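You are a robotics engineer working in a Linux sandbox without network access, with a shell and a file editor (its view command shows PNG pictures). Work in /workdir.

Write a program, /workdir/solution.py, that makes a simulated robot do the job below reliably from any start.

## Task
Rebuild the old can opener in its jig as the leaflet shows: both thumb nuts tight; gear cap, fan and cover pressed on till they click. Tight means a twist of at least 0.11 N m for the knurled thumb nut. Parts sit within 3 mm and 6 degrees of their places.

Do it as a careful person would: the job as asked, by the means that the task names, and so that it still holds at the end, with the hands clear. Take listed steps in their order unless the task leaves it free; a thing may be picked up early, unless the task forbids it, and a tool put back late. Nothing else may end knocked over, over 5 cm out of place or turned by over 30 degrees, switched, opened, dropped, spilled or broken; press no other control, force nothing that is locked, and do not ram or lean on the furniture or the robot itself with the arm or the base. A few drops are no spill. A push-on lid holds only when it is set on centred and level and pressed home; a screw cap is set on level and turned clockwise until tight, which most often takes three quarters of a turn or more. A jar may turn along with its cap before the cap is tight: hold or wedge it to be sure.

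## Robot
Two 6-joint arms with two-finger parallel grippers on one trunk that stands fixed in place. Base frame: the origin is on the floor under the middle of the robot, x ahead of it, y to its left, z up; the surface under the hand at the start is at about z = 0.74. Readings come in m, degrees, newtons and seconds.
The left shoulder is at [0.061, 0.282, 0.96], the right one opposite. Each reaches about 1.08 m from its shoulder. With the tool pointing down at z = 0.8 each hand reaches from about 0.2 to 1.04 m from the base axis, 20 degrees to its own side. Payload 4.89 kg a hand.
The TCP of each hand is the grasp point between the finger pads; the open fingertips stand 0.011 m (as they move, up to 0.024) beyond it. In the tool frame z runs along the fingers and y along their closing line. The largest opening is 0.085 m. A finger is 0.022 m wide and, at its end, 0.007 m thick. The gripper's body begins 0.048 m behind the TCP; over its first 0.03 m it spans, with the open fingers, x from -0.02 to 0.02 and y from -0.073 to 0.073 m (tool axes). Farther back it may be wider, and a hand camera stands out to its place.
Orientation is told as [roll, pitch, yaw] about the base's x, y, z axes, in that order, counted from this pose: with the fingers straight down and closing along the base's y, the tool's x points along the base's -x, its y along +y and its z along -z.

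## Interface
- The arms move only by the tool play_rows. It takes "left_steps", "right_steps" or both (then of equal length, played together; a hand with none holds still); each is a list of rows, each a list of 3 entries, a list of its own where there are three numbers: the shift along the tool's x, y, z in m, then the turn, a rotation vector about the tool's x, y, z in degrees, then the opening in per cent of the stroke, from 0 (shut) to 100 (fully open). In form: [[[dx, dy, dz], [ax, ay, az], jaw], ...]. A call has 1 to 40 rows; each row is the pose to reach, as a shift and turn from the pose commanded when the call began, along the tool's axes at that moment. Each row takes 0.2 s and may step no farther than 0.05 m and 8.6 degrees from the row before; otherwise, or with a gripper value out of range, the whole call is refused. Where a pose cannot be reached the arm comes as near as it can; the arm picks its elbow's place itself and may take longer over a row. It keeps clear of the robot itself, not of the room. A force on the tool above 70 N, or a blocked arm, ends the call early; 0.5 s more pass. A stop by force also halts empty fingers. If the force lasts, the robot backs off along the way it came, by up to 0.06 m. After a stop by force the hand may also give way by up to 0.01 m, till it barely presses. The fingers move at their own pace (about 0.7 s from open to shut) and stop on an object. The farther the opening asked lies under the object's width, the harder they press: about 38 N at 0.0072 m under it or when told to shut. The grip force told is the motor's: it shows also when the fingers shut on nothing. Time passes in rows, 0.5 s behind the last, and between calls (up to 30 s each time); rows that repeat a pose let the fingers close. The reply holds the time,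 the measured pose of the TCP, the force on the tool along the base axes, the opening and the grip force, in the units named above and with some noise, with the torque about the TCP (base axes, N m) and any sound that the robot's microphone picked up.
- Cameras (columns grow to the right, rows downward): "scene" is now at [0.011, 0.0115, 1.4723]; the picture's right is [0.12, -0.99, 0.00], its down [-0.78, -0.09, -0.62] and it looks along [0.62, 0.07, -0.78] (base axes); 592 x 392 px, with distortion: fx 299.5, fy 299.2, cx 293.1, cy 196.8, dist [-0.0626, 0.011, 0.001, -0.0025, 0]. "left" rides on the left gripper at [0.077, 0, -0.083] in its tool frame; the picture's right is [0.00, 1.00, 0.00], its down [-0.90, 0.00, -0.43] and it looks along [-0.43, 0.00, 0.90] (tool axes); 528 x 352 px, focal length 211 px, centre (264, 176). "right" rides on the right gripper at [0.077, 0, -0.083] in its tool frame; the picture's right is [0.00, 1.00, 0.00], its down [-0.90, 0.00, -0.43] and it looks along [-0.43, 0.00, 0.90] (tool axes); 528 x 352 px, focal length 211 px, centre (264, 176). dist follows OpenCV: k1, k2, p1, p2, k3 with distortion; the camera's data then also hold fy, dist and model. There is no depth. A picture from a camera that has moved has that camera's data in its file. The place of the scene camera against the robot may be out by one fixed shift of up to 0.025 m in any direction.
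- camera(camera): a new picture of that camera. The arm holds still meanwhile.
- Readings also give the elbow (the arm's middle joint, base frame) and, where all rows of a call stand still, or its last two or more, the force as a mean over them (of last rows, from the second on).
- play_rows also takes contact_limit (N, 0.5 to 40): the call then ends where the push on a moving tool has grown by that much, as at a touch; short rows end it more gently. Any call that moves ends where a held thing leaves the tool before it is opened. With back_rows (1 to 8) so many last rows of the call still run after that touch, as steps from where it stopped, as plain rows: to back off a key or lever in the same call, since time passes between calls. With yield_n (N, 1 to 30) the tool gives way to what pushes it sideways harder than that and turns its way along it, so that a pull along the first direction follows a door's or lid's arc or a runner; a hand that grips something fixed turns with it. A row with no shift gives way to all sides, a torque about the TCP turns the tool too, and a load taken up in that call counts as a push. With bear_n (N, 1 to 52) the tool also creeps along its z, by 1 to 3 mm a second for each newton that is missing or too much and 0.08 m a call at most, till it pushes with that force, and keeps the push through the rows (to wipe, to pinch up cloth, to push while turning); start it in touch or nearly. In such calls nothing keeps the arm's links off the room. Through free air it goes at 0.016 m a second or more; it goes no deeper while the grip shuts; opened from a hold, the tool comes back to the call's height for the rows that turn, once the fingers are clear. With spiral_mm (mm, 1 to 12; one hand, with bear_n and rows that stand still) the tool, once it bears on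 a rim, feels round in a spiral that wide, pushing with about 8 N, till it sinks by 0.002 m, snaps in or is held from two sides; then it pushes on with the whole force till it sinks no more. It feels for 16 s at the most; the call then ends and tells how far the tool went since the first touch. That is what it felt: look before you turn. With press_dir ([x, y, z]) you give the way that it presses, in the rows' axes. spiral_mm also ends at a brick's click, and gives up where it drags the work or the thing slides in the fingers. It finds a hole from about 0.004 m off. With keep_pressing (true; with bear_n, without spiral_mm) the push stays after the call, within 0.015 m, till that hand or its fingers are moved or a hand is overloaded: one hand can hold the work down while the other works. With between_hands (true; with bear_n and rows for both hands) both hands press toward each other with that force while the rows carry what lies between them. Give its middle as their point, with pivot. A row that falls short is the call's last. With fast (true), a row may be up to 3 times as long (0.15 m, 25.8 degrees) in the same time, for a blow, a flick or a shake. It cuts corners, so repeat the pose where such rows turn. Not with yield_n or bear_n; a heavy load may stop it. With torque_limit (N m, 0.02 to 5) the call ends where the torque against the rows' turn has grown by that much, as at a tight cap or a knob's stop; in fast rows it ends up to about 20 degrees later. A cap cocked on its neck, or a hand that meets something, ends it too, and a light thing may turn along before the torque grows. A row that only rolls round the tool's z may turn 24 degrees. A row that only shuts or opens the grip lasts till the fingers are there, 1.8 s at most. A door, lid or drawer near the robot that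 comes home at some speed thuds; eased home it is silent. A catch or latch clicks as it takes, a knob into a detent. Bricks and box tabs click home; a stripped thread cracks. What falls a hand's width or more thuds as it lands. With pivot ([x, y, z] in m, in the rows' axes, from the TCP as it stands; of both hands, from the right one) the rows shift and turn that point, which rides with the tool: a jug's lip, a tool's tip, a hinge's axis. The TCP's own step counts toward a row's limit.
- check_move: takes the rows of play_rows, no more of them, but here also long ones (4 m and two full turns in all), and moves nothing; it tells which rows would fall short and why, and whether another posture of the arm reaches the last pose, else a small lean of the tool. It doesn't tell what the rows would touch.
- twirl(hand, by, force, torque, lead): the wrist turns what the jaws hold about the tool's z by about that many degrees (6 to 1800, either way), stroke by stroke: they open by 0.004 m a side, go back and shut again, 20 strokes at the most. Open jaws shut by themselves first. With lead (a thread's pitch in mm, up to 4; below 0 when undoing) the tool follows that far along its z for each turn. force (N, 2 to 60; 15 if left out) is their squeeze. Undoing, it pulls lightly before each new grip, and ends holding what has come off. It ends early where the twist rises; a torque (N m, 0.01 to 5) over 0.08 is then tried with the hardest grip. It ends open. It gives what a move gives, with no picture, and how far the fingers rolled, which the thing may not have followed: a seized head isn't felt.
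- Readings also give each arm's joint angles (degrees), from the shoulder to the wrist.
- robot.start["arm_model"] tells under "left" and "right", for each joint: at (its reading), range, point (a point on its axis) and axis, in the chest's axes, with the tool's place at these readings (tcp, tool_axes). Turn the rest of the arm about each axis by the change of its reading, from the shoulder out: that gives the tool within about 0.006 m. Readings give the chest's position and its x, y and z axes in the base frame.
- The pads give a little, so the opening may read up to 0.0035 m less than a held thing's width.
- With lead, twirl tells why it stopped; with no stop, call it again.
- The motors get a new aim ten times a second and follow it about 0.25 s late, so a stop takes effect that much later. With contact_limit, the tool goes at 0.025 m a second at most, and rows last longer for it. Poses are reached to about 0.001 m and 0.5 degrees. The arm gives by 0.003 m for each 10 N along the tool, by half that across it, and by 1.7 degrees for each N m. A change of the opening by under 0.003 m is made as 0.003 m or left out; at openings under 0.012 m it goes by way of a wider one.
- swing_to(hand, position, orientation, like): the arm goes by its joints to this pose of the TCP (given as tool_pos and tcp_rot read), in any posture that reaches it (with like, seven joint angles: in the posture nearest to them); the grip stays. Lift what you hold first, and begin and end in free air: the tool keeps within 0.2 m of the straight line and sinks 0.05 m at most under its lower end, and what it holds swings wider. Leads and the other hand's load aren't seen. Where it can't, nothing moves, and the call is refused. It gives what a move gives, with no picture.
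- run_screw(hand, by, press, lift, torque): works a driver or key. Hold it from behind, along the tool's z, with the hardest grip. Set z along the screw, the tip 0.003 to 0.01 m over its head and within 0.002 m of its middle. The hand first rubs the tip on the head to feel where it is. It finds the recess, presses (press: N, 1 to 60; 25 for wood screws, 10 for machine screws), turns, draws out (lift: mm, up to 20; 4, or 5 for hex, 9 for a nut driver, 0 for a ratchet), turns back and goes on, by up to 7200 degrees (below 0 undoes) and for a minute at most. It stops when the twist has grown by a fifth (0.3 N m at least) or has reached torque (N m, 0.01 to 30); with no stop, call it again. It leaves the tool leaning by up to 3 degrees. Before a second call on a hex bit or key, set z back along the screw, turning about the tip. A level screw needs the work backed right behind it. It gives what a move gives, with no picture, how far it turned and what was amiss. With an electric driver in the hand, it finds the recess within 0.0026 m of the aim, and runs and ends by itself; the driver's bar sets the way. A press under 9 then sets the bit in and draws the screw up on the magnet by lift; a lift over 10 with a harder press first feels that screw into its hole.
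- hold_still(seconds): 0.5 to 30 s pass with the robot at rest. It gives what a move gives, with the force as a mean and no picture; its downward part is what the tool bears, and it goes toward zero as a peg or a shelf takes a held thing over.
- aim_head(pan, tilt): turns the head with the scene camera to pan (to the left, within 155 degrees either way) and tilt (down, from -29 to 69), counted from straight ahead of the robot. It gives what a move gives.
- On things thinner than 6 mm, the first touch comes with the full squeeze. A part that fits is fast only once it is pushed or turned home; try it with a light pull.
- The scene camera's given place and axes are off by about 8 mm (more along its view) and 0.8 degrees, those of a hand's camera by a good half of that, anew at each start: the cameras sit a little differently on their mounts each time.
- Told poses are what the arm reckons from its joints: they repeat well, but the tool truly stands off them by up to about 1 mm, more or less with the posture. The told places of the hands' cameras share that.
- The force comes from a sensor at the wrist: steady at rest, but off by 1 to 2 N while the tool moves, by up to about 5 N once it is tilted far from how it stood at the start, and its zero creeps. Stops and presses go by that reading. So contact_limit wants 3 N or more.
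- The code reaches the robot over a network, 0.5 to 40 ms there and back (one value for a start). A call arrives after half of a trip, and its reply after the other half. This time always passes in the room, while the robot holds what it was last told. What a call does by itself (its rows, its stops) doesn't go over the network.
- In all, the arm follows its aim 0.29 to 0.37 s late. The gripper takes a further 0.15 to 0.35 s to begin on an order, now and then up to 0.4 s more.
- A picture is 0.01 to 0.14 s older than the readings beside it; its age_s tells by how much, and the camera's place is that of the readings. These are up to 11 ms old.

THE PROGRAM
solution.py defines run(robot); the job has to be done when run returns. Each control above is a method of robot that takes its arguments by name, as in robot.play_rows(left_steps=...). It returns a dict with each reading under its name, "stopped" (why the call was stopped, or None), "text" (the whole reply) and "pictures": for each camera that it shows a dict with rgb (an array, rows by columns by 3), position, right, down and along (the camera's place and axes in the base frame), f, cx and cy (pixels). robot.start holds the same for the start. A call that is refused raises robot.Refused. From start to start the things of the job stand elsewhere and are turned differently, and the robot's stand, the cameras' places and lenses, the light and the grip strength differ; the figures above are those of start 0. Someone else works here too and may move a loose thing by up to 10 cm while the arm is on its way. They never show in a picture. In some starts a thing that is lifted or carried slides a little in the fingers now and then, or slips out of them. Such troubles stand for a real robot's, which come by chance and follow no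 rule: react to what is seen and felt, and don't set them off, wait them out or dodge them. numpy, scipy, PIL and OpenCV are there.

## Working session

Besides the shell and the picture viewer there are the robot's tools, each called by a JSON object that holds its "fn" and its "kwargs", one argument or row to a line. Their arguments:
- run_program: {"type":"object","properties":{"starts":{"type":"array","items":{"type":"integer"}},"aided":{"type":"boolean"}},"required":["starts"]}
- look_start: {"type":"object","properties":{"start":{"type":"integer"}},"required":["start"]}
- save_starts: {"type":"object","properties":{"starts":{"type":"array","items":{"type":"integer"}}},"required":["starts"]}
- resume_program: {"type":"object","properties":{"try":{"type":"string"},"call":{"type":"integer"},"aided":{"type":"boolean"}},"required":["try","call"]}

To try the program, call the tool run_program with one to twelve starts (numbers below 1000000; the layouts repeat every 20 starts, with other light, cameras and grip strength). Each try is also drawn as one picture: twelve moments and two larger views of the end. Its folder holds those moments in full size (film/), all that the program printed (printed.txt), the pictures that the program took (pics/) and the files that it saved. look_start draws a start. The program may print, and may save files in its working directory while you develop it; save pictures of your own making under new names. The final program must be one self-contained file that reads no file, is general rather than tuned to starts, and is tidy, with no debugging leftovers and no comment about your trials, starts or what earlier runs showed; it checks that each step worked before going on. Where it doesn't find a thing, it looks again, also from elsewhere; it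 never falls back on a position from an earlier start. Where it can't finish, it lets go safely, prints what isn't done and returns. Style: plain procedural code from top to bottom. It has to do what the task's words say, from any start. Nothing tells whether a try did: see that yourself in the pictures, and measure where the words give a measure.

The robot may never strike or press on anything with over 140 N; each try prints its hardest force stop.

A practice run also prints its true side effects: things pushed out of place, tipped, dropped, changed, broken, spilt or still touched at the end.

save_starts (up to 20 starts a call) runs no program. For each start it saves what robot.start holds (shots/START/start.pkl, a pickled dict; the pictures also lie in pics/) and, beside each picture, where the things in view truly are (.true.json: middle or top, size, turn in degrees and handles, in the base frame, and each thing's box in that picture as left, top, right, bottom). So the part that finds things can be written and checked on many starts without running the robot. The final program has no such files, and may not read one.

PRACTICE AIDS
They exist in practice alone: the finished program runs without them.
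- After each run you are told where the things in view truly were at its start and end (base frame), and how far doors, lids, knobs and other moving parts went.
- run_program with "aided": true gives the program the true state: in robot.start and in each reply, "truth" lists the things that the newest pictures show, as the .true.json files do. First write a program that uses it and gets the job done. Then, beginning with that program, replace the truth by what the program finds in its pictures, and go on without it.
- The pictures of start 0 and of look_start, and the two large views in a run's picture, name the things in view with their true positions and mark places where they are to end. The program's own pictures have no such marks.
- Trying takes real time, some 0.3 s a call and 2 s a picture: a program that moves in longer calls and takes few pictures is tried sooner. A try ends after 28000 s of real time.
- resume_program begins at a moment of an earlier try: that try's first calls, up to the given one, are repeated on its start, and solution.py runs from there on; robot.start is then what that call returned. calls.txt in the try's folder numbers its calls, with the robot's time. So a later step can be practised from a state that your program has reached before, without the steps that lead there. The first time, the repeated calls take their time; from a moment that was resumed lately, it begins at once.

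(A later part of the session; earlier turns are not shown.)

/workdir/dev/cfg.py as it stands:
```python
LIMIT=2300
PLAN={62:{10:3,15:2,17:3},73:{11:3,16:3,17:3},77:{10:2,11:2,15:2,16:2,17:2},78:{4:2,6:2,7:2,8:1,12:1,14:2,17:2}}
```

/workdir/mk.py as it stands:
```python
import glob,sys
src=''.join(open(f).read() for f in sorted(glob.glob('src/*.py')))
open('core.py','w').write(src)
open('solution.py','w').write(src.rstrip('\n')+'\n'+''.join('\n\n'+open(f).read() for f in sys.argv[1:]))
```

```bash
cd /workdir && cat src/40_arm.py src/50_eye.py src/55_cal.py
```

```text
# ---------------------------------------------------------------- moving

def note(hand, reply):
    """Keeps the readings of a reply."""
    name = hand["name"]
    T = np.eye(4)
    T[:3, :3] = Rotation.from_euler("xyz", reply[name + "_tcp_rot"], degrees=True).as_matrix()
    T[:3, 3] = np.array(reply[name + "_tool_pos"]) * 1000
    hand.update(pose=T @ DOWN, width=reply[name + "_width"] * 1000, twist=reply[name + "_moment"][2],
                stopped=reply["stopped"] or "")
    # A catch snaps as it takes and pops as it comes undone.
    for sound in re.findall("snap|pop", str(reply.get("heard"))):
        hand["clicked"] = sound == "snap"


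def new_hand(robot, name):
    start = robot.start
    shoulder = (np.array(start["chest position"]) + start["arm_model"][name]["point"][0]) * 1000
    hand = dict(robot=robot, name=name, side=1 if name == "left" else -1, shoulder=shoulder, jaw=STROKE, load=None,
                clicked=False, mat=None, first_views=None)
    note(hand, start)
    hand["mount"] = inv(hand["pose"]) @ camera_pose(start["pictures"][name])
    return hand


def has_lost(hand):
    return hand["load"] and ("left the tool" in hand["stopped"] or hand["width"] < hand["load"]["width"] - 5)


def play(hand, rows, jaws=None, **options):
    """Plays poses that are given in the tool's present frame."""
    jaws = jaws or [hand["jaw"]] * len(rows)
    steps = [[(T[:3, 3] / 1000).tolist(), turn_of(T).tolist(), jaw / STROKE * 100] for T, jaw in zip(rows, jaws)]
    try:
        note(hand, hand["robot"].play_rows(**{hand["name"] + "_steps": steps}, **options))
    except hand["robot"].Refused as refusal:
        raise Trouble(f"a move was refused: {refusal}") from refusal
    hand["jaw"] = jaws[-1]
    if has_lost(hand):
        raise Trouble(f"the {hand['load']['kind']} slipped out of the fingers")


def line(A, B, pace, turn_pace=8.0):
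    """Even steps from pose A to pose B."""
    turn = turn_of(inv(A) @ B)
    n = max(1, math.ceil(apart(A, B) / pace), math.ceil(np.linalg.norm(turn) / turn_pace))
    rows = [A @ shifted([0, 0, 0], turn * k / n) for k in range(1, n + 1)]
    for k, T in enumerate(rows, 1):
        T[:3, 3] += (B[:3, 3] - A[:3, 3]) * k / n
    return rows


def go(hand, *targets, pace=45.0, **options):
    """Goes straight through the target poses and rests at the last."""
    rows = [hand["pose"]]
    for target in targets:
        rows += line(rows[-1], target, pace)
    start, rows = rows[0], rows[1:] + rows[-1:] * 2
    for k in range(0, len(rows), 40):
        play(hand, [inv(start) @ T for T in rows[k:k + 40]], **options)
        if hand["stopped"] and "contact_limit" in options:
            return
        if hand["stopped"]:
            raise Trouble(f"the {hand['name']} arm was {hand['stopped']}")
        start = rows[min(k + 39, len(rows) - 1)]


def settle(hand, target):
    """Takes out what is left between the tool and the target; the arm only moves by whole millimetres."""
    for _ in range(3):
        miss = target[:3, 3] - hand["pose"][:3, 3]
        if abs(miss[:2]).max() < 0.55 and abs(turn_of(inv(hand["pose"]) @ target)).max() < 0.35:
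            return
        go(hand, shifted(np.round(miss) - miss) @ target)


def sink(hand, depth):
    """Lowers the tool by up to depth, slowly at both ends, till it touches something."""
    depths = [0.0]
    while depths[-1] < depth and len(depths) < 40:
        depths.append(min(depth, depths[-1] + (4.0 if 7 < depths[-1] < depth - 11 else 1.2)))
    play(hand, [shifted(-hand["pose"][2, :3] * d) for d in depths[1:] + depths[-1:]], contact_limit=4)


def set_jaw(hand, width):
    hand["jaw"] = float(np.clip(width, 0, STROKE))
    play(hand, [np.eye(4)] * 2)


def hand_points(hand):
    """Points on the gripper and on what it holds, in the tool frame."""
    points, load = gripper_points(min(hand["jaw"], hand["width"])), hand["load"]
    return np.vstack([points, apply(load["held"], hull(load["model"]))]) if load else points


def aloft(bench, hand, T):
    """The pose over T at which the hand passes above all things, drawn toward the jig as far as the arm needs."""
    # A tall part that has fallen may lie on top of the work.
    headroom = 60 * any(thing.get("fallen") and thing["kind"] in ("cover", "stator") for thing in bench["things"])
    T = raised(T, max(0.0, TABLE + CLEARANCE + headroom - apply(T, hand_points(hand))[:, 2].min()))
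    inward = np.append(bench["housing"][:2, 3] - T[:2, 3], 0)
    poses = [shifted(inward * k) @ T for k in np.linspace(0, 1, 50)]
    return poses[np.argmax(arm_fits(hand, poses, [dict(T=bench["housing"], model=WALLS)]))]


def rise(bench, hand):
    """The way straight up from where the hand is, slow at first."""
    top = aloft(bench, hand, hand["pose"])
    return [raised(hand["pose"], by) for by in (3, 8, 15, 25, 40) if hand["pose"][2, 3] + by < top[2, 3]] + [top, top]


def travel(bench, hand, target):
    """Goes up, across and down to the target. It turns on the way across, away from the leaflet."""
    way, top = rise(bench, hand), aloft(bench, hand, target)
    A, B = (shifted([min(0.0, bench["housing"][0, 3] + 130 - T[0, 3]), 0, 0]) @ T for T in (way[-1], top))
    middle = tool(*(A[:3, 3] + B[:3, 3]) / 2, (yaw_of(A) + yaw_of(B)) / 2, (lean_of(A) + lean_of(B)) / 2)
    go(hand, *way, A, aloft(bench, hand, middle), B, top, *[target] * int(target[2, 3] < top[2, 3]))


def park(bench, hand):
    target = tool(480, bench["housing"][1, 3] + 330 * hand["side"], TABLE + 280)
    if apart(hand["pose"], target) > 20:
        travel(bench, hand, target)


def take_turn(bench, hand):
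    """Gets the other hand out of the way."""
    for other in bench["hands"]:
        if other is not hand:
            park(bench, other)


# ---------------------------------------------------------------- pictures

def camera_pose(picture):
    T = np.eye(4)
    T[:3, :3] = Rotation.from_matrix(np.stack([picture[k] for k in ("right", "down", "along")], 1)).as_matrix()
    T[:3, 3] = np.array(picture["position"]) * 1000
    return T


def make_view(picture, T, tool_pose=None, width=STROKE):
    """A picture with its camera's pose T, and for each pixel the way and the sharpness of the edge through it."""
    image = cv2.GaussianBlur(picture["rgb"].astype(np.float32), (0, 0), 0.6)
    soft = cv2.GaussianBlur(np.sqrt(image), (0, 0), 0.8)
    gx, gy = (cv2.Sobel(soft, cv2.CV_32F, k, 1 - k, scale=0.125) for k in (1, 0))
    edges = np.stack([(gx * gx).sum(2), 2 * (gx * gy).sum(2), (gy * gy).sum(2)], -1)
    return dict(T=T, tool=tool_pose, width=width, image=image, edges=edges / (edges[..., :1] + edges[..., 2:] + 0.04),
                f=np.array([picture["f"], picture.get("fy", picture["f"])]), dist=picture.get("dist"),
                centre=np.array([picture["cx"], picture["cy"]]) - 0.5, screens=[])


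def look(hand):
    picture = hand["robot"].camera(camera=hand["name"])["pictures"][hand["name"]]
    return dict(make_view(picture, hand["pose"] @ hand["mount"], hand["pose"], hand["width"]), mat=hand["mat"])


def pixels(view, points):
    """Where points of the base frame lie in a picture."""
    p = apply(inv(view["T"]), points)
    q = p[..., :2] / np.maximum(p[..., 2:], 1.0)
    if view["dist"] is not None:
        k1, k2, p1, p2, _ = view["dist"]
        r2 = (q ** 2).sum(-1, keepdims=True)
        q = q * (1 + k1 * r2 + k2 * r2 ** 2 + 2 * (q @ [p2, p1])[..., None]) + r2 * [p2, p1]
    return q * view["f"] + view["centre"]


def in_sight(view, points, margin=1.0):
    """Which points lie inside the picture and are not behind the gripper or one of the view's screens."""
    uv = pixels(view, points)
    seen = (uv > 2).all(1) & (uv < np.array(view["image"].shape[1::-1]) - 3).all(1)
    tip, inner = tip_depth(view["width"]), view["width"] / 2
    gripper = [box(20, 120, -130, -45)] + [s for side in (-1, 1) for s in (
        box(11, 7, -30, tip, y=side * (inner + 7)), box(20, 30, -50, tip - 38, y=side * (0.9 * inner + 31)),
        box(12, 10, -50, tip - 22, y=side * (inner + 12)))]
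    for thing in [dict(T=view["tool"], model=gripper)] + view["screens"]:
        back = inv(thing["T"])
        seen[seen] = ~hidden(thing["model"], apply(back, points[seen]), apply(back, view["T"][:3, 3]), -margin)
    return seen


def sample(image, uv):
    flat = uv.reshape(-1, 2).astype(np.float32)
    grid = np.resize(flat, (len(flat) // 1000 + 1, 1000, 2)) if len(flat) else np.zeros((1, 1000, 2), np.float32)
    out = cv2.remap(image, grid[..., 0], grid[..., 1], cv2.INTER_CUBIC, borderMode=cv2.BORDER_REPLICATE)
    return out.reshape(-1, *image.shape[2:])[:len(flat)].reshape(*uv.shape[:-1], *image.shape[2:])


def visible_edges(view, model, T, step=2.0):
    """The model's edge points in sight, with their pixels and the edges' normals in the picture."""
    eye = apply(inv(T), view["T"][:3, 3])
    points, ways = edge_points(model, eye, step)
    world = apply(T, points)
    uv = pixels(view, world)
    along = pixels(view, apply(T, points + 0.1 * ways)) - uv
    length = np.linalg.norm(along, axis=1)
    keep = in_sight(view, world) & ~hidden(model, points, eye)
    keep &= length * np.linalg.norm(eye - points, axis=1) > 0.02 * view["f"][0]
    return points[keep], uv[keep], along[keep, ::-1] * [-1, 1] / length[keep, None]


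def match_edges(view, model, T, reach):
    """For each edge point, the picture's edge within reach pixels across it, and a weight for its contrast."""
    points, uv, normal = visible_edges(view, model, T)
    s = np.arange(-reach - 1, reach + 1.01, 0.25)
    across = uv[:, None] + normal[:, None] * s[:, None]
    profile = sum(sample(view["image"], across + k * normal[:, None, ::-1] * [1, -1]) for k in (-1, 0, 1)) / 3
    slope, s = np.linalg.norm(profile[:, 4:] - profile[:, :-4], axis=2), s[3:-3]
    left, middle, right = slope[:, :-2], slope[:, 1:-1], slope[:, 2:]
    merit = np.sqrt(middle) * (middle >= left) * (middle > right) * np.exp(-0.5 * (s / (0.6 * reach)) ** 2)
    best = np.arange(len(uv)), merit.argmax(1)
    a, b, c = left[best], middle[best], right[best]
    offset = s[best[1]] + 0.25 * np.clip((a - c) / (2 * (a - 2 * b + c) - 1e-9), -0.5, 0.5)
    full = np.clip(profile.mean((1, 2)) / 5, 12, 25)
    return points, uv + normal * offset[:, None], normal, np.clip((b - 5) / full, 0, 1) * (merit[best] > 0)


def misfit(view, T, matches):
    points, found, normal, _ = matches
    return ((pixels(view, apply(T, points)) - found) * normal).sum(1)


def closeness(views, model, T):
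    """For each of the model's edge points in sight, from 0 to 1, how truly it lies on an edge of the picture."""
    matches = [match_edges(view, model, T, 1.5) for view in views]
    return np.concatenate([np.sqrt(m[3]) * np.exp(-misfit(view, T, m) ** 2) for view, m in zip(views, matches)])


def fit(views, model, T, free, reaches=(3, 2, 1.5, 1.2), frame=None):
    """Moves pose T till the model's edges lie on those of the pictures.

    free tells by how much each of the three shifts and turns may be off, where 0 holds it fixed. They are taken along
    the base's axes through T's origin, or in the given frame.
    """
    frame = shifted(T[:3, 3]) if frame is None else frame
    free, local = np.array(free, float), inv(frame) @ T
    axes = np.diag(free)[free > 0]
    x = np.zeros(len(axes))

    def at(x):
        return frame @ shifted(*np.split(x @ axes, 2)) @ local

    for reach in reaches:
        matches = [match_edges(view, model, at(x), reach) for view in views]
        contrast = np.concatenate([m[3] for m in matches])

        def errors(x):
            return np.concatenate([misfit(view, at(x), m) for view, m in zip(views, matches)])

        for _ in range(3):
            r = errors(x)
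            J = np.stack([errors(x + 1e-3 * e) - r for e in np.eye(len(x))], 1) * 1e3
            w = contrast / (1 + (r / (0.35 * reach)) ** 2)
            x = x - np.linalg.solve(J.T @ (J * w[:, None]) + np.eye(len(x)), J.T @ (w * r) + x)
    return at(x)


def lattice(span, pitch, rises=(0.0,)):
    """Level shifts of up to span, on one or more heights."""
    steps = np.arange(-span, span + 0.01, pitch)
    return np.stack(np.meshgrid(steps, steps, rises), -1).reshape(-1, 3)


def seek(views, model, poses, shifts=np.zeros((1, 3)), step=3.0, doubt=5):
    """Of the poses and their shifts, the one at which the model's edges best meet the pictures', and its score.

    doubt counts as so many edge points that meet nothing, which lowers the score of a pose that is mostly hidden.
    """
    best, best_score = poses[0], 0.0
    for T in poses:
        scores, count = np.zeros(len(shifts)), 0
        for view in views:
            points, _, n = visible_edges(view, model, T, step)
            uv = np.rint(pixels(view, apply(T, points) + shifts[:, None])).astype(int)
            u, v = np.moveaxis(np.clip(uv, 0, np.array(view["image"].shape[1::-1]) - 1), -1, 0)
            wanted = np.c_[n[:, 0] ** 2 - 0.3, n.prod(1), n[:, 1] ** 2 - 0.3] / 0.7
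            scores += np.einsum("spk,pk->s", view["edges"][v, u], wanted)
            count += len(points)
        scores /= count + doubt
        if scores.max() > best_score:
            best, best_score = shifted(shifts[scores.argmax()]) @ T, scores.max()
    return best, best_score


def calibrate(hand, views, housing):
    """Finds how the hand's camera truly sits, and the housing's pose, from several pictures of the housing."""
    scale = np.array([4, 4, 4, 0.5, 0.5, 0.5, 10, 10, 3.0])
    x = np.zeros(9)

    def at(x):
        v = x * scale
        for view in views:
            view["T"] = view["tool"] @ hand["mount"] @ shifted(v[:3], v[3:6])
        return housing @ pose(v[6], v[7], 0, v[8])

    def errors(x):
        T = at(x)
        return np.concatenate([misfit(view, T, m) for view, m in zip(views, matches)])

    for span, reach in ((12, 1.5), (3, 1.5), (0, 1.5), (0, 1.2)):
        T = at(x)
        matches = []
        for view in views:
            own = T
            if span:
                ray = (view["T"][:3, 3] - T[:3, 3]) / (view["T"][2, 3] - T[2, 3])
                poses = [shifted(ray * dz) @ T for dz in np.linspace(-1.25, 1.25, 11) * span]
                own = seek([view], HOUSING, poses, lattice(span, span / 8), 5)[0]
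                own = fit([view], HOUSING, own, (2, 2, 2, 1, 1, 1), (2.5, 2, 1.5))
            matches.append(match_edges(view, HOUSING, own, reach))
        contrast = np.concatenate([m[3] for m in matches])
        for k in range(4):
            r = errors(x)
            J = np.stack([errors(x + 1e-3 * e) - r for e in np.eye(9)], 1) * 1e3
            w = contrast / (1 + (r / (0.35 * reach + span / (k + 1) ** 2)) ** 2)
            x = x - np.linalg.solve(J.T @ (J * w[:, None]) + np.eye(9), J.T @ (w * r) + x)
    found, residual = at(x), float(np.median(abs(errors(x)[contrast > 0.3])))
    hand["mount"] = inv(views[0]["tool"]) @ views[0]["T"]
    return found, residual
```

```bash
cd /workdir && cat src/60_find.py
```

```text
# ---------------------------------------------------------------- finding the parts

def mat_colour(views, housing):
    points = apply(housing, [(x, side * y, 0) for x in range(-90, 200, 10) for y in range(160, 350, 10)
                             for side in (-1, 1)])
    return np.median(np.vstack([sample(v["image"], pixels(v, points[in_sight(v, points)])) for v in views]), 0)


def likeness(view, colour):
    """How well each pixel matches a colour."""
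    red, green, blue = np.moveaxis(np.log((view["image"] + 8) / (view["mat"] + 8)), -1, 0)
    tint = np.stack([red - green, blue - green, (red + green + blue) / 3], -1)
    off = (tint - COLOURS[colour][:3]) / COLOURS[colour][3:]
    return np.exp(-0.5 * (off ** 2).sum(-1)).astype(np.float32)


def change(view, earlier):
    """How much each pixel differs from an earlier picture that was taken from the same place."""
    now, then = np.log(view["image"] + 12), np.log(earlier["image"] + 12)
    now -= np.median((now - then).reshape(-1, 3), 0)
    near = np.ones((3, 3), np.uint8)
    beyond = np.maximum(now - cv2.dilate(then, near), cv2.erode(then, near) - now).max(2)
    return np.clip(beyond / 0.12 - 0.2, 0, 1)


def occupied(bench):
    """The things among which no part that is looked for can be."""
    return [dict(T=bench["housing"], model=built_shapes(bench) + LEAFLET + TAP_KIT)] + loose_things(bench)


def spots(bench, views, hints, size, heights):
    """The places where the hints of several pictures agree best on a patch of that size, at one of the heights."""
    x, y = np.meshgrid(np.arange(-330, 420, 3.0), np.arange(-540, 570, 3.0))
    found = []
    for height in heights:
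        grid = apply(bench["housing"], np.stack([x, y, np.full(x.shape, height)], -1))
        votes, weights = np.zeros(x.shape), np.full(x.shape, 0.2)
        for view, hint in zip(views, hints):
            distance = np.linalg.norm(grid - view["T"][:3, 3], axis=2)
            seen = distance < 520
            seen[seen] = in_sight(view, grid[seen], 3.0)
            weight = (300 / distance[seen]) ** 2
            votes[seen] += weight * sample(hint, pixels(view, grid[seen]))
            weights[seen] += weight
        votes = (votes / weights) ** 2
        patch = gaussian_filter(votes, 0.18 * size) - gaussian_filter(votes, 0.36 * size)
        peaks = (patch == maximum_filter(patch, 5)) & (patch > 0.0005)
        peaks[peaks] = gap(grid[peaks][:, None], occupied(bench)) > 1.0
        found += zip(patch[peaks], grid[peaks])
    best = []
    for _, spot in sorted(found, key=lambda f: -f[0]):
        if len(best) < 60 and all(np.linalg.norm((spot - other)[:2]) > 15 for other in best):
            best.append(spot)
    return best


def colour_share(views, kind, T):
    """How much of the part's outline in the pictures is filled with its colour."""
    shares = []
    for view in views:
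        uv = visible_edges(view, PARTS[kind]["model"], T)[1]
        inside = np.zeros(view["image"].shape[:2], np.uint8)
        if len(uv) > 2:
            cv2.fillConvexPoly(inside, cv2.convexHull(np.rint(uv).astype(np.int32)), 1)
        patch = dict(view, image=view["image"][inside > 0])
        shares.append(likeness(patch, PARTS[kind]["colour"]).mean() if inside.any() else 0.0)
    return float(np.mean(shares))


def new_thing(kind, T, sure=True):
    return dict(kind=kind, model=PARTS[kind]["model"], T=T, sure=sure)


def core_points(kind, T):
    """Points well inside a part, to tell whether it would run into another."""
    points = hull(PARTS[kind]["model"][:1])
    return apply(T, points.mean(0) + np.vstack([0.6 * (points - points.mean(0)), np.zeros(3)]))


def standing(bench, views, kind, spot):
    """A part that stands on the table with its mark near the spot, and how well it fits the pictures; or None."""
    spec = PARTS[kind]
    size, model = spec["size"], spec["model"]
    views = [v for v in views if in_sight(v, spot[None], 4.0)[0]]
    views = sorted(views, key=lambda v: np.linalg.norm(v["T"][:3, 3] - spot))[:4]
    if len(views) < (2 if size < 60 else 1):
        return None
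    yaws = [0] if spec["round"] else np.arange(0, 360 if kind in ("stator", "holder") else 180, min(9, 300 / size))
    poses = [pose(*spot[:2], TABLE, yaw) @ pose(-spec["mark"][0]) for yaw in yaws]
    T = seek(views[:3], model, poses, lattice(3 + 0.6 * size, 1 + size / 40), 2 + size / 10)[0]
    rises = (0, 3) if gap(T[None, :3, 3], [work(bench)]) < 6 else (0,)
    T = seek(views, model, turned(T, [0] if spec["round"] else (-2, 0, 2)), lattice(2 + size / 10, 1.0, rises))[0]
    T = fit(views, model, T, (3, 3, 0, 0, 0, 0 if spec["round"] else 3), (2.5, 1.5))
    score = seek(views, model, [T], step=2.0)[1]
    return dict(new_thing(kind, T), merit=score + 0.5 * colour_share(views, kind, T)) if score > 0.55 else None


def first_of(bench, kind):
    """A loose part of that kind; one whose place is in doubt comes first."""
    return min((thing for thing in bench["things"] if thing["kind"] == kind), key=lambda thing: thing["sure"])


def forget(bench, thing):
    bench["things"] = [other for other in bench["things"] if other is not thing]


def fill_holder(bench):
    """Notes the shaft and the pin as standing in their slots of the holder."""
    holder = first_of(bench, "holder")
    holder["model"] = holder["model"][:1]
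    for thing in bench["things"]:
        if "slot" in thing and holder["sure"]:
            thing.update(T=holder["T"] @ pose(thing["slot"], 0, 4), sure=True)


def take_stock(bench, views):
    """Finds the parts on the table, the large ones first. Those that are not seen are noted as unsure."""
    wanted = [task["kind"] for task in STEPS] + ["holder"]
    fixed = dict(T=bench["housing"], model=[box(66, 133, 0, 100)] + LEAFLET + TAP_KIT)
    screens = [dict(T=bench["housing"], model=[box(56, 134, 0, 36)] + LEAFLET + TAP_KIT)]
    views = [dict(view, screens=screens) for view in views]
    for group in (["cover"], ["holder"], ["stator"], ["gear"], ["idler"], ["weight"], ["bridge"], ["fan"], ["rotor"],
                  ["switch", "cap"], ["bush", "nut", "spacer"]):
        guesses = []
        for kind in group:
            spec = PARTS[kind]
            hints = [likeness(view, spec["colour"]) for view in views]
            free = [spot for spot in spots(bench, views, hints, spec["size"], spec["mark"][2:])
                    if gap(np.array([[*spot[:2], TABLE]]), [fixed] + bench["things"]) > 0]
            count = 16 if spec["round"] else 8 if spec["size"] < 60 else 2
            guesses += [standing(bench, views, kind, spot) for spot in free[:count]]
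        for thing in sorted(filter(None, guesses), key=lambda t: -t["merit"]):
            kind = thing["kind"]
            if kind in wanted and gap(core_points(kind, thing["T"]), [fixed] + bench["things"]) > 0:
                wanted.remove(kind)
                bench["things"].append(thing)
                screens += [thing] * (PARTS[kind]["size"] > 20)
    unseen = {kind: new_thing(kind, bench["housing"] @ pose(-150), False) for kind in wanted}
    for kind, shape in zip(("shaft", "pin"), PARTS["holder"]["model"][2:]):
        unseen[kind]["slot"] = shape["x"]
    bench["things"] += [dict(unseen[kind]) for kind in wanted]
    fill_holder(bench)


def rough_poses(views, kind, spot, things):
    """For each way in which a part can rest and each quarter turn, its likeliest pose near the spot."""
    spec = PARTS[kind]
    points = hull(spec["model"])
    length, around = spec["length"], spot[:2] + lattice(12, 4)[:, :2]
    levels = [0] + [h for h in range(6, 100, 9) if gap(np.insert(around, 2, TABLE + h - 5, 1), things) < 0]
    shifts = lattice(min(15 + length / 3, 60), float(np.clip(length / 35, 1.5, 4)), (-3, 0, 3) if levels[1:] else (0,))
    found = []
    for tilt in TILTS.get(kind, [0, 90] + [180] * (not spec["two_ended"])):
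        P = shifted([0, 0, 0], [0, tilt, 0]) @ shifted(-spec["mark"])
        P = raised(P, TABLE - apply(P, points)[:, 2].min())
        whole = 180 if spec["two_ended"] or kind in ("cover", "switch") and tilt != 90 else 360
        yaws = [0] if spec["round"] and tilt % 180 == 0 else np.arange(0, whole, np.clip(380 / length, 4, 15))
        for sector in np.array_split(yaws, min(len(yaws), whole // 90)):
            poses = [pose(*spot[:2], level, yaw) @ P for level in levels for yaw in sector]
            found.append(seek(views, spec["model"], poses, shifts, 2 + length / 20, 80)[0])
    return found


def resting(bench, views, kind, spot, again=True):
    """A part that rests near the spot in any way, on the table or on other things; or None."""
    spec, things = PARTS[kind], obstacles(bench)
    model, mark, length = spec["model"], spec["mark"], spec["length"]
    near = [cv2.dilate(likeness(view, spec["colour"]), np.ones((7, 7), np.uint8)) for view in views]
    tinted = [dict(view, edges=view["edges"] * np.clip(3 * n, 0.3, 1)[..., None]) for view, n in zip(views, near)]
    rough = rough_poses(tinted, kind, spot, things)
    if length > 60:
        rough = [seek(views, model, turned(T, (-2, -1, 0, 1, 2)), lattice(length // 17, 1.0))[0] for T in rough]
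    rough += [rocked(tinted, kind, T) for T in rough if gap(apply(T, hull(model)) * [1, 1, 0], things) < 3]
    taken = occupied(bench) + [dict(T=bench["housing"], model=STUDS)] * (kind in SLENDER)
    guesses = []
    for T in rough:
        T = levelled(kind, fit(views, model, T, (2, 2, 2, 3, 3, 3), frame=shifted(apply(T, mark))))
        T = fit(views, model, T, (2, 2, 0, 0, 0, 3), (1.5, 1.2), shifted(apply(T, mark)))
        if gap(apply(T, mark)[None], taken) > 1.5 and colour_share(views, kind, T) > spec["share"]:
            guesses.append(T)
    if not guesses:
        return None
    T = max(guesses, key=lambda T: (closeness(views, model, T) - 0.3).sum())
    merit = seek(views, model, [T], step=2.0)[1] + closeness(views, model, T).mean()
    if again and merit < 1.25 and np.linalg.norm((apply(T, mark) - spot)[:2]) > 10:
        return resting(bench, views, kind, apply(T, mark), False)
    return new_thing(kind, T) if merit > 1.06 else None


def rocked(views, kind, T):
    """Rocks and shifts a pose, by less and less, to where it fits the pictures best."""
    model, mark, length = (PARTS[kind][key] for key in ("model", "mark", "length"))
    for by in (12, 12, 8, 8, 5, 3, 3):
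        poses = [about(apply(T, mark), turn) @ T for turn in lattice(by, by, (-by / 2, 0, by / 2))]
        pitch = max(0.7, by * length / 400)
        T = seek(views, model, poses, lattice(3 * pitch, pitch, pitch * np.arange(-4, 5, 2)), 2 + length / 20, 80)[0]
    return T


def levelled(kind, T):
    """A measured pose, set square and onto the table where it is nearly so. A round part has its y axis level."""
    spec = PARTS[kind]
    axis = T[:3, 2]
    if spec["round"]:
        angles = np.degrees([math.atan2(axis[1], axis[0]), 0, math.acos(np.clip(axis[2], -1, 1))])
    else:
        angles = Rotation.from_matrix(T[:3, :3]).as_euler("ZXY", degrees=True)
    slight = np.clip(280 / spec["length"], 2, 8)
    angles[1:] -= [off * (abs(off) < slight) for off in wrap(angles[1:], 90)]
    turn = Rotation.from_euler("ZXY", angles, degrees=True).as_rotvec(degrees=True)
    T = shifted(apply(T, spec["mark"]), turn) @ shifted(-spec["mark"])
    above = apply(T, hull(spec["model"]))[:, 2].min() - TABLE
    return raised(T, -above) if above < 2.5 else T


# ---------------------------------------------------------------- looking about

def guess_housing(view):
    """Where the scene camera sees something of the housing's colour and size in front of the robot."""
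    x, y = np.meshgrid(np.arange(450, 900, 4.0), np.arange(-300, 400, 4.0), indexing="ij")
    top = sample(view["image"], pixels(view, np.stack([x, y, np.full(x.shape, TABLE + 30)], -1)))
    inner = np.zeros((35, 67), np.float32)
    inner[4:-4, 5:-5] = 1
    match = cv2.filter2D(top @ np.float32([1, 1, -1.3]), -1, inner / inner.sum() - (1 - inner) / (1 - inner).sum())
    best = np.argmax(match * (x < 800) * (y < 250))
    return pose(x.flat[best], y.flat[best], TABLE)


def survey(bench, hand, aside=0.0):
    """Pictures of the hand's half of the bench."""
    take_turn(bench, hand)
    hand["jaw"] = STROKE
    views = []
    for x, y, lean in ((120, 100, 0), (120, 100, -20), (120, 290, -20), (120, 310, 0), (20, 360, 0), (-40, 100, 0),
                       (-200, 100, 0), (-200, 320, 0), (-90, 330, 0)):
        T = pose(*bench["origin"]) @ tool(x + aside, (y + aside) * hand["side"], TABLE + 200, 0, lean)
        if views:
            go(hand, aloft(bench, hand, T))
        else:
            travel(bench, hand, T)
        views.append(look(hand))
    return views


def get_bearings(bench, hand):
    """Finds the housing with the hand's camera, calibrates that camera on it and surveys the hand's half."""
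    take_turn(bench, hand)
    for x, y in ((0, 0), (-60, 0), (0, 90), (0, -90)):
        guess = bench["housing"] @ pose(x, y)
        travel(bench, hand, guess @ tool(20, 0, 170))
        views = [look(hand)]
        T, score = seek(views, HOUSING, turned(guess, (-4, -2, 0, 2, 4)), lattice(64, 2), 6)
        if score > 0.4:
            break
    else:
        raise Trouble("the housing is not to be seen")
    bench["housing"] = fit(views, HOUSING, T, (9, 9, 0, 0, 0, 3))
    bench["origin"] = bench["housing"][:2, 3]
    for x, y, z, yaw in ((35, 0, 125, 0), (25, 35, 135, 60), (25, -35, 135, -60)):
        go(hand, pose(*bench["origin"]) @ tool(x, y, TABLE + z, yaw))
        views.append(look(hand))
    wide = survey(bench, hand)
    bench["housing"], residual = calibrate(hand, views + [wide[k] for k in (0, 5, 6)], bench["housing"])
    if residual > 0.8:
        raise Trouble(f"the {hand['name']} camera cannot be calibrated")
    for view in wide:
        view["T"] = view["tool"] @ hand["mount"]
    hand["mat"] = mat_colour(views + wide, bench["housing"])
    hand["first_views"] = [dict(view, mat=hand["mat"]) for view in wide]


def measure_housing(bench, view):
    """Follows the housing, which has some play in its jig."""
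    model = HOUSING + built_shapes(bench)
    T, score = seek([view], model, turned(bench["housing"], (-1, 0, 1)), lattice(4, 0.5), 4)
    if score > 0.3:
        bench["housing"] = fit([view], model, T, (1, 1, 0, 0, 0, 1), (2, 1.5, 1.2))


def hands_by_side(bench, point):
    return sorted(bench["hands"], key=lambda hand: -hand["side"] * (point[1] - bench["housing"][1, 3]))


def inspect(bench, kind, spot):
    """Looks at a spot from three sides; the part of that kind that rests there, or None."""
    hand = hands_by_side(bench, spot)[0]
    take_turn(bench, hand)
    hand["jaw"] = STROKE
    screens = [work(bench)] + loose_things(bench)
    views = []
    for yaw in (-65, 0, 65):
        over = pose(min(spot[0], bench["housing"][0, 3] + 180), spot[1], spot[2], yaw) @ tool(10, 0, 70)
        travel(bench, hand, aloft(bench, hand, over))
        views.append(dict(look(hand), screens=screens))
    return resting(bench, views, kind, spot)


def flipped(kind, T):
    """The pose of a two-ended part, with its ends exchanged."""
    return T @ shifted([0, 0, PARTS[kind]["model"][0]["z1"]], [0, 180, 0])


def likely_spots(bench, kind, last):
    """Where to look for a part: where it was last, then wherever the bench has changed, then from other viewpoints."""
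    yield last
    spec = PARTS[kind]
    for aside in (0.0, -45.0):
        for hand in hands_by_side(bench, last):
            views = survey(bench, hand, aside)
            hints = [likeness(view, spec["colour"]) for view in views]
            if not aside:
                hints = [(0.3 + 0.7 * hint) * change(view, first)
                         for hint, view, first in zip(hints, views, hand["first_views"])]
            views = [dict(view, screens=[dict(T=bench["housing"], model=LEAFLET + TAP_KIT)]) for view in views]
            yield from spots(bench, views, hints, spec["size"], (5, 13, 22, 32, 44, 58, 78))[:4]


def search(bench, lost):
    """Finds a part again. A place where it seemed to be three times without being got is passed over once."""
    kind = lost["kind"]
    if "slot" in lost:
        for thing in bench["things"]:
            thing["sure"] &= "slot" not in thing
        search(bench, first_of(bench, "holder"))
        fill_holder(bench)
        del lost["slot"]
    lost["sure"] = False
    bench["searched"].add(kind)
    spec, finds = PARTS[kind], lost.setdefault("finds", [])
    last, found = apply(lost["T"], spec["mark"]), None
    for spot in likely_spots(bench, kind, last):
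        thing = inspect(bench, kind, spot)
        if thing:
            found, place = thing, apply(thing["T"], spec["mark"])
            if sum(np.linalg.norm(place - other) < 15 for other in finds) != 3:
                break
    if not found:
        return False
    # Where the ends look alike, the head is the end that points as before, or the way that the part has toppled.
    heading = lost["T"][:3, 2].round(1) + (place - last) * [0.002, 0.002, 0]
    if spec["two_ended"] and found["T"][:3, 2] @ heading < -0.001:
        found["T"] = flipped(kind, found["T"])
    lost.update(found, finds=finds + [place])
    return True
```

```bash
cd /workdir && cat src/70_hold.py; cat dev/spy.py; cat brief.sh
```

```text
# ---------------------------------------------------------------- picking up and putting down

def slant_of(held):
    """The lean of the tool at which the part in its fingers would stand upright."""
    return math.degrees(math.atan2(held[0, 2], -held[2, 2]))


def resting_lean(held):
    """The lean for putting a held part down: upright if the gripper allows, else on its side, else on its head."""
    slant = slant_of(held)
    leans = [slant - math.copysign(turn, slant) for turn in (0, 90, 180)]
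    return next((lean for lean in leans if -36 < lean < 56), 0.0)


def askew(thing):
    """The turn by which a flat-sided part is off the level, as when it rests on the edge of something."""
    spec, T = PARTS[thing["kind"]], thing["T"]
    up = T[:3, 2] if T[2, 2] > 0.8 and not spec["round"] else [0, 0, 1] - T[2, 1] * T[:3, 1]
    turn = Rotation.align_vectors([up], [[0, 0, 1]])[0].as_rotvec(degrees=True)
    return about(apply(T, spec["mark"]), turn)


def grasps(thing):
    """The ways to take a part, each as the tool's pose, the part's pose in the tool's frame and the width gripped."""
    spec, slope = PARTS[thing["kind"]], askew(thing)
    T = inv(slope) @ thing["T"]
    upright, free = T[2, 2] > 0.99, spec["round"] and abs(T[2, 2]) > 0.99
    poses = turned(T, range(0, 360, 10) if free else (0, 180) if upright and thing["kind"] != "stator" else (0,))
    height, width = (spec["low"], spec["width"]) if upright else spec["belly"]
    floor = apply(thing["T"], hull(spec["model"]))[:, 2].min()
    corners = [(x, side * (width / 2 + 7), tip_depth(width)) for x in (-11, 11) for side in (-1, 1)]
    ways = []
    for P in poses:
        for yaw in wrap(yaw_of(P) + np.array([0] if free else [0, 180])):
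            for lean in (0, -12, 12, -24, 24) if upright else (-35, -20, 0, 20, 40, 55):
                if upright:
                    tips = apply(P, [spec["aside"], 0, height + 11 * abs(math.sin(math.radians(lean)))])
                    G = slope @ tool(*tips, yaw, lean) @ shifted([0, 0, -tip_depth(width)])
                else:
                    shift = [6 * free * np.sign(lean), 0, 4 - tip_depth(width)]
                    G = slope @ tool(*apply(P, [0, 0, height]), yaw, lean) @ shifted(shift)
                G = backed(G, max(0.0, floor - 0.5 - apply(G, corners)[:, 2].min()))
                if abs(yaw) < 170:
                    ways.append((G, inv(G) @ slope @ P, width))
    return ways


def choose_grasp(bench, thing):
    """The merit, the hand, the opening and the grasp that have most room and bring the part upright soonest."""
    ways, others = grasps(thing), obstacles(bench, thing)
    poses, width = [G for G, _, _ in ways], ways[0][2]
    cost = np.array([abs(yaw_of(G)) / 40 + 20 * (abs(lean_of(G)) > 1) + abs(lean_of(G)) / 6
                     + abs(wrap(slant_of(held) - resting_lean(held))) / 2 for G, held, _ in ways])
    for tried in thing.get("tried", []):
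        cost += [15 * (apart(G, tried) < 15 and np.linalg.norm(turn_of(inv(G) @ tried)) < 35) for G in poses]
    hands = [(hand, can_reach(hand, poses, others)) for hand in bench["hands"]]
    best = (-np.inf, None, None, None)
    for opening, penalty in ((min(STROKE, width + 11), 0), (width + 5, 4)):
        points = gripper_points(opening)
        room = gap(np.array([apply(raised(G, 2.5), points) for G in poses]), others)
        for hand, reached in hands:
            across = -hand["side"] * (thing["T"][1, 3] - bench["housing"][1, 3])
            merit = np.minimum(room, 12) - 10 * np.maximum(3 - room, 0) - cost - penalty - across / 60
            merit[(room < 0.5) | ~reached] = -np.inf
            if across < 200 and merit.max() > best[0]:
                best = (merit.max(), hand, opening, ways[merit.argmax()])
    return best


def draw_out(bench, thing):
    """Drags a part that the fingers cannot get round toward open room, with the shut fingertips resting on it."""
    others, points = obstacles(bench, thing), apply(thing["T"], hull(thing["model"]))
    hand = hands_by_side(bench, points[0])[0]
    fingers = np.array([apply(raised(G, 2.5), gripper_points(width + 11)[::3])
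                        for G, _, width in grasps(thing) if abs(lean_of(G)) < 1])
    pulls = [pose(yaw=yaw)[:3, 0] * length for length in (15, 35) for yaw in range(0, 360, 30)]
    pull = max(pulls, key=lambda p: gap(fingers + p, others).max() + 5 * min(0, *gap(
        points + np.linspace(0.3, 1, 4)[:, None, None] * p + [0, 0, 3], others)))
    tips, poses = gripper_points(0), []
    for T in (tool(0, 0, 0, yaw, lean) for lean in (0, 25, -25, 45) for yaw in range(-150, 151, 30)):
        poses.append(shifted(summit(points) + summit(-apply(T, tips))) @ T)
    room = gap(np.array([apply(T, tips) + k * pull for T in poses for k in (0, 1)]).reshape(len(poses), -1, 3), others)
    merit = np.where(can_reach(hand, poses, others) & (room > 1), np.minimum(room, 8), -np.inf)
    thing["sure"] = False
    if not np.isfinite(merit.max()):
        raise Trouble(f"there is no room to take the {thing['kind']}")
    take_turn(bench, hand)
    hand["jaw"] = 0.0
    travel(bench, hand, aloft(bench, hand, poses[merit.argmax()]))
    go(hand, raised(poses[merit.argmax()], 10), pace=4, contact_limit=5)
    sink(hand, 14)
    go(hand, shifted(pull) @ hand["pose"], pace=3, bear_n=4)
    thing["T"] = shifted(pull) @ thing["T"]


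def watch(bench, hand, thing, held, hover):
    """Brings the hand over a part, looking till two looks agree on where it is; the part's pose."""
    kind, model, T = thing["kind"], thing["model"], thing["T"]
    screens = [work(bench)] + loose_things(bench)
    spins = not (PARTS[kind]["round"] and abs(T[2, 2]) > 0.99)
    views, span = [], max(6, PARTS[kind]["size"] * 0.12)
    for _ in range(5):
        views.append(dict(look(hand), screens=screens))
        seen, score = seek(views[-1:], model, turned(T, (-3, 0, 3) if spins else (0,)), lattice(span, 0.75))
        if score < 0.42:
            raise Trouble(f"the {kind} is not where it was")
        seen = fit(views[-1:], model, seen, (2, 2, 0, 0, 0, 2 * spins))
        if len(views) > 1 and np.linalg.norm((seen - T)[:2, 3]) < 2.0:
            T = fit(views[-2:], model, seen, (2, 2, 0.7, 0, 0, 2 * spins))
            return raised(T, seen[2, 3] - T[2, 3])
        T = seen
        go(hand, backed(T @ inv(held), hover))
    raise Trouble(f"the {kind} does not lie still")


def pick(bench, thing, loose=True):
    """Takes hold of a part; the hand that holds it."""
    kind, model = thing["kind"], thing["model"]
    _, hand, opening, grasp = choose_grasp(bench, thing)
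    if not grasp:
        draw_out(bench, thing)
        raise Trouble(f"the {kind} had to be drawn out of a corner")
    G, held, width = grasp
    take_turn(bench, hand)
    if kind == "cover":
        hand["jaw"] = STROKE
        travel(bench, hand, aloft(bench, hand, bench["housing"] @ tool(30, 0, 150)))
        measure_housing(bench, dict(look(hand), screens=[thing]))
    hand["jaw"] = opening
    hover = apply(G @ held, hull(model))[:, 2].max() + 18 - apply(G, gripper_points(opening))[:, 2].min()
    thing.update(T=G @ held, sure=False, tried=thing.get("tried", []) + [G])
    travel(bench, hand, aloft(bench, hand, backed(G, hover)))
    if loose:
        thing["T"] = watch(bench, hand, thing, held, hover)
    else:
        go(hand, backed(G, hover))
    G = thing["T"] @ inv(held)
    if apart(hand["pose"], backed(G, hover)) > 10:
        raise Trouble(f"the arm does not reach the {kind}")
    go(hand, backed(G, hover - 10), G, pace=4, contact_limit=5)
    if hand["pose"][2, 3] > G[2, 3] + 2.5:
        go(hand, G, pace=1.5, contact_limit=5)
    if hand["pose"][2, 3] > G[2, 3] + 2.5:
        raise Trouble(f"the fingers met something beside the {kind}")
    set_jaw(hand, width - 10)
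    if abs(hand["width"] - width) > 3.5:
        set_jaw(hand, opening)
        raise Trouble(f"the fingers missed the {kind}")
    held[[0, 2], 3] = (inv(hand["pose"]) @ thing["T"])[[0, 2], 3]
    hand["load"] = dict(kind=kind, model=model, held=held, width=width)
    forget(bench, thing)
    return hand


def check_hold(hand, view, closely):
    """Measures whether the part has slid between the fingers; closely, also a slight slide or a swing."""
    load, frame = hand["load"], view["tool"]
    model, T, square = load["model"], frame @ load["held"], not PARTS[load["kind"]]["round"]
    tip, swung = tip_depth(load["width"]), closely and load["kind"] in SLENDER
    pads = frame @ shifted([0, 0, tip - 5])
    poses = [pads @ shifted([0, 0, 0], [0, turn, 0]) @ inv(pads) @ T for turn in (range(-21, 22, 3) if swung else [0])]
    slides = np.arange(-3, np.clip(tip - apply(load["held"], hull(model))[:, 2].min(), 6, 20), 0.5)
    slid = seek([view], model, poses, slides[:, None] * frame[:3, 2], 1.0)[0]
    slid = fit([view], model, slid, (0, square, 1, 0, swung, square), (1.5, 1.2), pads)
    steady = fit([view], model, T, (0.1 * square, square, 0.1, 0, 0, square), (2, 1.2), pads)
    gain = closeness([view], model, slid).mean() - closeness([view], model, steady).mean()
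    load["held"] = inv(frame) @ (slid if gain > 0.08 and (closely or apart(slid, steady) > 2.7) else steady)


def let_go(hand, opening):
    hand["load"] = None
    set_jaw(hand, opening)


def put_down(bench, hand):
    """Sets the held part on a free piece of the table: upright if the gripper allows, else handy for the next grasp."""
    load, others = hand["load"], obstacles(bench)
    points, lean = hand_points(hand), resting_lean(load["held"])
    poses, merit = [], []
    for yaw in range(-135, 136, 45):
        T = tool(0, 0, 0, yaw, lean)
        T = raised(T, -apply(T, points)[:, 2].min())
        for x in range(-240, 161, 40):
            for y in range(0, 361, 40):
                poses.append(bench["housing"] @ pose(x, y * hand["side"]) @ T)
                merit.append(-abs(yaw) / 20 - math.hypot(x + 160, y - 200) / 15)
    fitting = can_reach(hand, poses, others, 125)
    around = gap(np.array([apply(T @ load["held"], hull(load["model"])) for T in poses]), others)
    room = gap(np.array([apply(T, points[::2]) for T in poses]), others)
    merit = np.where(fitting & (room > 10), merit + np.minimum(around, 70) + np.minimum(room, 25), -np.inf)
    if (poses[0] @ load["held"])[2, 2] < 0.9:
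        order = np.argsort(-merit)
        merit[order[50:]] = -np.inf
        for k in order[:50]:
            merit[k] += max(-99, choose_grasp(bench, new_thing(load["kind"], poses[k] @ load["held"]))[0])
    while np.isfinite(merit.max()):
        T = poses[merit.argmax()]
        travel(bench, hand, aloft(bench, hand, T))
        go(hand, raised(T, 14), pace=4, contact_limit=8)
        if not hand["stopped"]:
            break
        merit[[apart(T, other) < 70 for other in poses]] = -np.inf
    else:
        raise Trouble(f"there is no room to put the {load['kind']} down")
    settle(hand, raised(T, 14))
    for _ in range(2):
        if hand["pose"][2, 3] > T[2, 3] + 1.5:
            sink(hand, hand["pose"][2, 3] - T[2, 3] + 4)
    bench["things"].append(new_thing(load["kind"], hand["pose"] @ load["held"], False))
    let_go(hand, load["width"] + 4)
    set_jaw(hand, load["width"] + 12)


def lift_clear(bench, hand):
    if apply(hand["pose"], hand_points(hand))[:, 2].min() < TABLE + CLEARANCE - 10:
        go(hand, *rise(bench, hand))


def free_hands(bench):
    """Puts down what a hand still holds, or notes that it has lost it, and lifts both hands clear."""
    for hand in bench["hands"]:
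        if has_lost(hand):
            thing = new_thing(hand["load"]["kind"], pose(*hand["pose"][:2, 3], TABLE), False)
            bench["things"].append(dict(thing, fallen=True))
            hand["load"] = None
        lift_clear(bench, hand)
        if hand["load"]:
            put_down(bench, hand)
            lift_clear(bench, hand)


import pickle, os, sys, builtins, time as _time
np.set_printoptions(precision=2,suppress=True,linewidth=160)
LOG=[]; ROB=[None]; BENCH=[None]; RESUME=None; HOOK=[None]
OUT=open('out.txt','w')
def dbg(*a): builtins.print(f"#{ROB[0].n} t{ROB[0].last.get('clock',0):.0f}",*a,file=OUT,flush=True)
def print(*a): builtins.print(*a); dbg('PRINT',*a)
def spy(robot):
    class P:
        start=robot.start; Refused=robot.Refused; n=0; last=robot.start
        def __getattr__(s,k):
            f=getattr(robot,k)
            def g(**kw):
                s.n+=1; r=f(**kw)
                if k not in('camera','check_move'): s.last=r
                if k=='camera': s.rgb=r['pictures'][kw['camera']]['rgb']; s.truth=r.get('truth')
                if r.get('stopped') and 'as much as was asked' not in r['stopped']: dbg('STOP',sys._getframe(2).f_code.co_name,r['stopped'][:150])
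                if r.get('heard'): dbg('HEARD',r['heard'])
                return r
            return g
    ROB[0]=P(); return ROB[0]
def _slim(v): return {k:x for k,x in v.items() if k not in('image','edges')}
_look=look
def look(hand):
    v=_look(hand); b=BENCH[0]; v['rgb']=ROB[0].rgb
    LOG.append(dict(_slim(v),tag=sys._getframe(1).f_code.co_name,hand=hand['name'],n=ROB[0].n,truth=ROB[0].truth,load=hand['load'] and dict(hand['load'],held=hand['load']['held'].copy()),H=b and b['housing'].copy(),step=b and len(b['done']),done=b and list(b['done'])))
    return v
_seek=seek
def seek(views,model,poses,*a,**k):
    T,sc=_seek(views,model,poses,*a,**k); who=sys._getframe(1).f_code.co_name
    if who in('pick','is_home','get_bearings','measure_housing') or who=='check_hold' and not a: SC.append('%s%.2f'%(who[0],sc))
    return T,sc
SC=[]
def _rel(T): return apply(inv(BENCH[0]['housing']),T[:3,3])
def _trace(name,fmt):
    f=globals()[name]
    def g(*a,**k):
        t0=_time.process_time()
        try: r=f(*a,**k)
        except Trouble as e: dbg(name,'TROUBLE',e,' '.join(SC)); SC.clear(); raise
        s=fmt(r,*a)
        if s is not None: dbg(name,s,' '.join(SC),'cpu%.0f'%(_time.process_time()-t0)); SC.clear()
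        return r
    globals()[name]=g
def _foot(hand): return _rel(hand['pose']@hand['load']['held'])
_trace('calibrate',lambda r,*a:f"{r[0][:3,3]} yaw {yaw_of(r[0]):.2f} res {r[1]:.2f}")
_trace('take_stock',lambda r,b,v:'unsure %s'%[t['kind'] for t in b['things'] if not t['sure']])
_trace("pick",lambda h,b,t:f"{t['kind']} {h['name']} at {_rel(t['T'])} yaw {yaw_of(h['pose']):.0f} lean {lean_of(h['pose']):.0f} w {h['width']:.1f} held {h['load']['held'][:3,3]}")
_trace('insert',lambda r,b,h,t:f"foot {_foot(h)} w {h['width']:.1f} H {b['housing'][:2,3]} {yaw_of(b['housing']):.1f}")
_trace('sink',lambda r,h,d:(SC.append('s%.1f%s'%(_foot(h)[2],'' if not h['stopped'] else np.array(ROB[0].last[h['name']+'_ft_force']))) if h['load'] else None))
_trace('press',lambda r,h:f"{r} z {h['pose'][2,3]-TABLE:.1f}")
_trace('screw',lambda r,*a:f"{r}")
_trace('is_home',lambda r,*a:f"{r}")
_trace('put_down',lambda r,b,h:f"{_rel(b['things'][-1]['T'])} up {b['things'][-1]['T'][2,2]:.2f}")
NAMES={'bronze bush':'bush','thick drive shaft':'shaft','thin idler pin':'pin','large drive gear':'gear','red idler gear':'idler','motor rotor':'rotor','brass spacer':'spacer','motor stator':'stator','bearing bridge':'bridge','micro switch block':'switch','iron foot weight':'weight','gear retaining cap':'cap','knurled thumb nut':'nut','blue cooling fan':'fan','can opener cover':'cover'}
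def _mid(k,T): p=hull(PARTS[k]['model']); return apply(inv(BENCH[0]['housing'])@T,(p.min(0)+p.max(0))/2).round()
def _truth(k): return [(apply(inv(BENCH[0]['housing']),np.array(t['centre'])*1000).round().tolist(),t['tilt']) for t in ROB[0].truth or [] if NAMES.get(t['name'])==k]
_trace('inspect',lambda r,b,k,s:f"{k} spot {apply(inv(b['housing']),s).round()} -> "+(f"{_mid(k,r['T'])} tilt {math.degrees(math.acos(np.clip(r['T'][2,2],-1,1))):.0f}" if r else 'None')+f" TRUE {_truth(k)}")
_resting=resting
def resting(bench,views,kind,spot,again=True):
    if not again: return _resting(bench,views,kind,spot,False)
    r=_resting(bench,views,kind,spot)
    LOG[-1]['rest']=dict(kind=kind,spot=spot,things=[dict(t) for t in bench['things']],result=r and dict(r),built=built_shapes(bench)); return r
_trace('search',lambda r,*a:f"{r}")
_play=play
def play(hand,rows,jaws=None,**o):
    if HOOK[0]: HOOK[0](hand,rows,jaws,o)
    _play(hand,rows,jaws,**o); who=sys._getframe(1).f_code.co_name
    if who in('regrip','screw'): SC.append('%s%.3f'%(who[0],hand['twist']))
    if who=='go' and sys._getframe(2).f_code.co_name in('pick','draw_out','put_down') and 'contact_limit' in o and hand['stopped']: SC.append('TOUCH z%.1f lean%.0f F%s'%(hand['pose'][2,3]-TABLE,lean_of(hand['pose']),np.array(ROB[0].last[hand['name']+'_ft_force'])))
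    if 'spiral_mm' in o: SC.append('SPIRAL')
    if who=='press': SC.append('F%s M%.2f'%(np.array(ROB[0].last[hand['name']+'_ft_force']).round(),hand['twist']))
_check_hold=check_hold
def check_hold(hand,view,closely):
    h=hand['load']['held'].copy(); _check_hold(hand,view,closely); d=hand['load']['held'][:3,3]-h[:3,3]
    if np.linalg.norm(d)>1.5: SC.append('SLID%s'%d.round(1))
_get_bearings=get_bearings
def get_bearings(bench,hand):
    BENCH[0]=bench; _get_bearings(bench,hand)
_do_step=do_step; LAST=[None]
def do_step(bench,task):
    BENCH[0]=bench
    if not os.path.exists('first.pkl'): pickle.dump({h['name']:[_slim(v) for v in h['first_views']] for h in bench['hands']},open('first.pkl','wb'))
    S=dict(bench,hands=[{k:x for k,x in h.items() if k not in('robot','first_views')} for h in bench['hands']])
    if LAST[0] is not task: pickle.dump(S,open(f'state_{ROB[0].n}.pkl','wb')); dbg('=== step',STEPS.index(task),task['kind'])
    LAST[0]=task
    return _do_step(bench,task)
_run=run
def run(robot):
    robot=spy(robot)
    try:
        if not RESUME: return _run(robot)
        d,n=RESUME[:2]; bench=pickle.load(open(f'/workdir/runs/{d}/state_{n}.pkl','rb')); first=pickle.load(open(f'/workdir/runs/{d}/first.pkl','rb')); robot.n=n
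        for h in bench['hands']:
            h['robot']=robot; h['first_views']=[{**v,**{k:x for k,x in make_view(dict(rgb=v['rgb'],f=1,cx=0,cy=0),v['T']).items() if k in('image','edges')}} for v in first[h['name']]]
        for t in bench['things']:
            if t['kind']!='holder': t['model']=PARTS[t['kind']]['model']
        bench.setdefault('searched',set())
        for _ in range(60):
            if len(bench['done'])>=RESUME[2]: break
            try: do_step(bench,steps_left(bench)[0])
            except Trouble as e: print(e)
        free_hands(bench)
    finally: pickle.dump(LOG,open('log.pkl','wb'))
# brief.sh run from to width
awk -v a=$2 -v b=$3 '{n=substr($1,2)+0} n>=a && n<=b' runs/$1/out.txt | grep -v "PRINT\|search True\|is_home True" | sed 's/cpu[0-9]*$//; s/  */ /g; s/\[ /[/g; s/\.0\([],]\)/\1/g; s/\. / /g; s/ held \[[^]]*\]//; s/\(\.[0-9]\)[0-9]\([] ]\)/\1\2/g' | cut -c1-${4:-170}
```

```bash
cd /workdir && cp -r src src_ctx7a && python3 mk.py dev/spy.py dev/plan.py dev/cfg.py && python3 -c "import ast;ast.parse(open('solution.py').read())"
```

```text
(no output)
```

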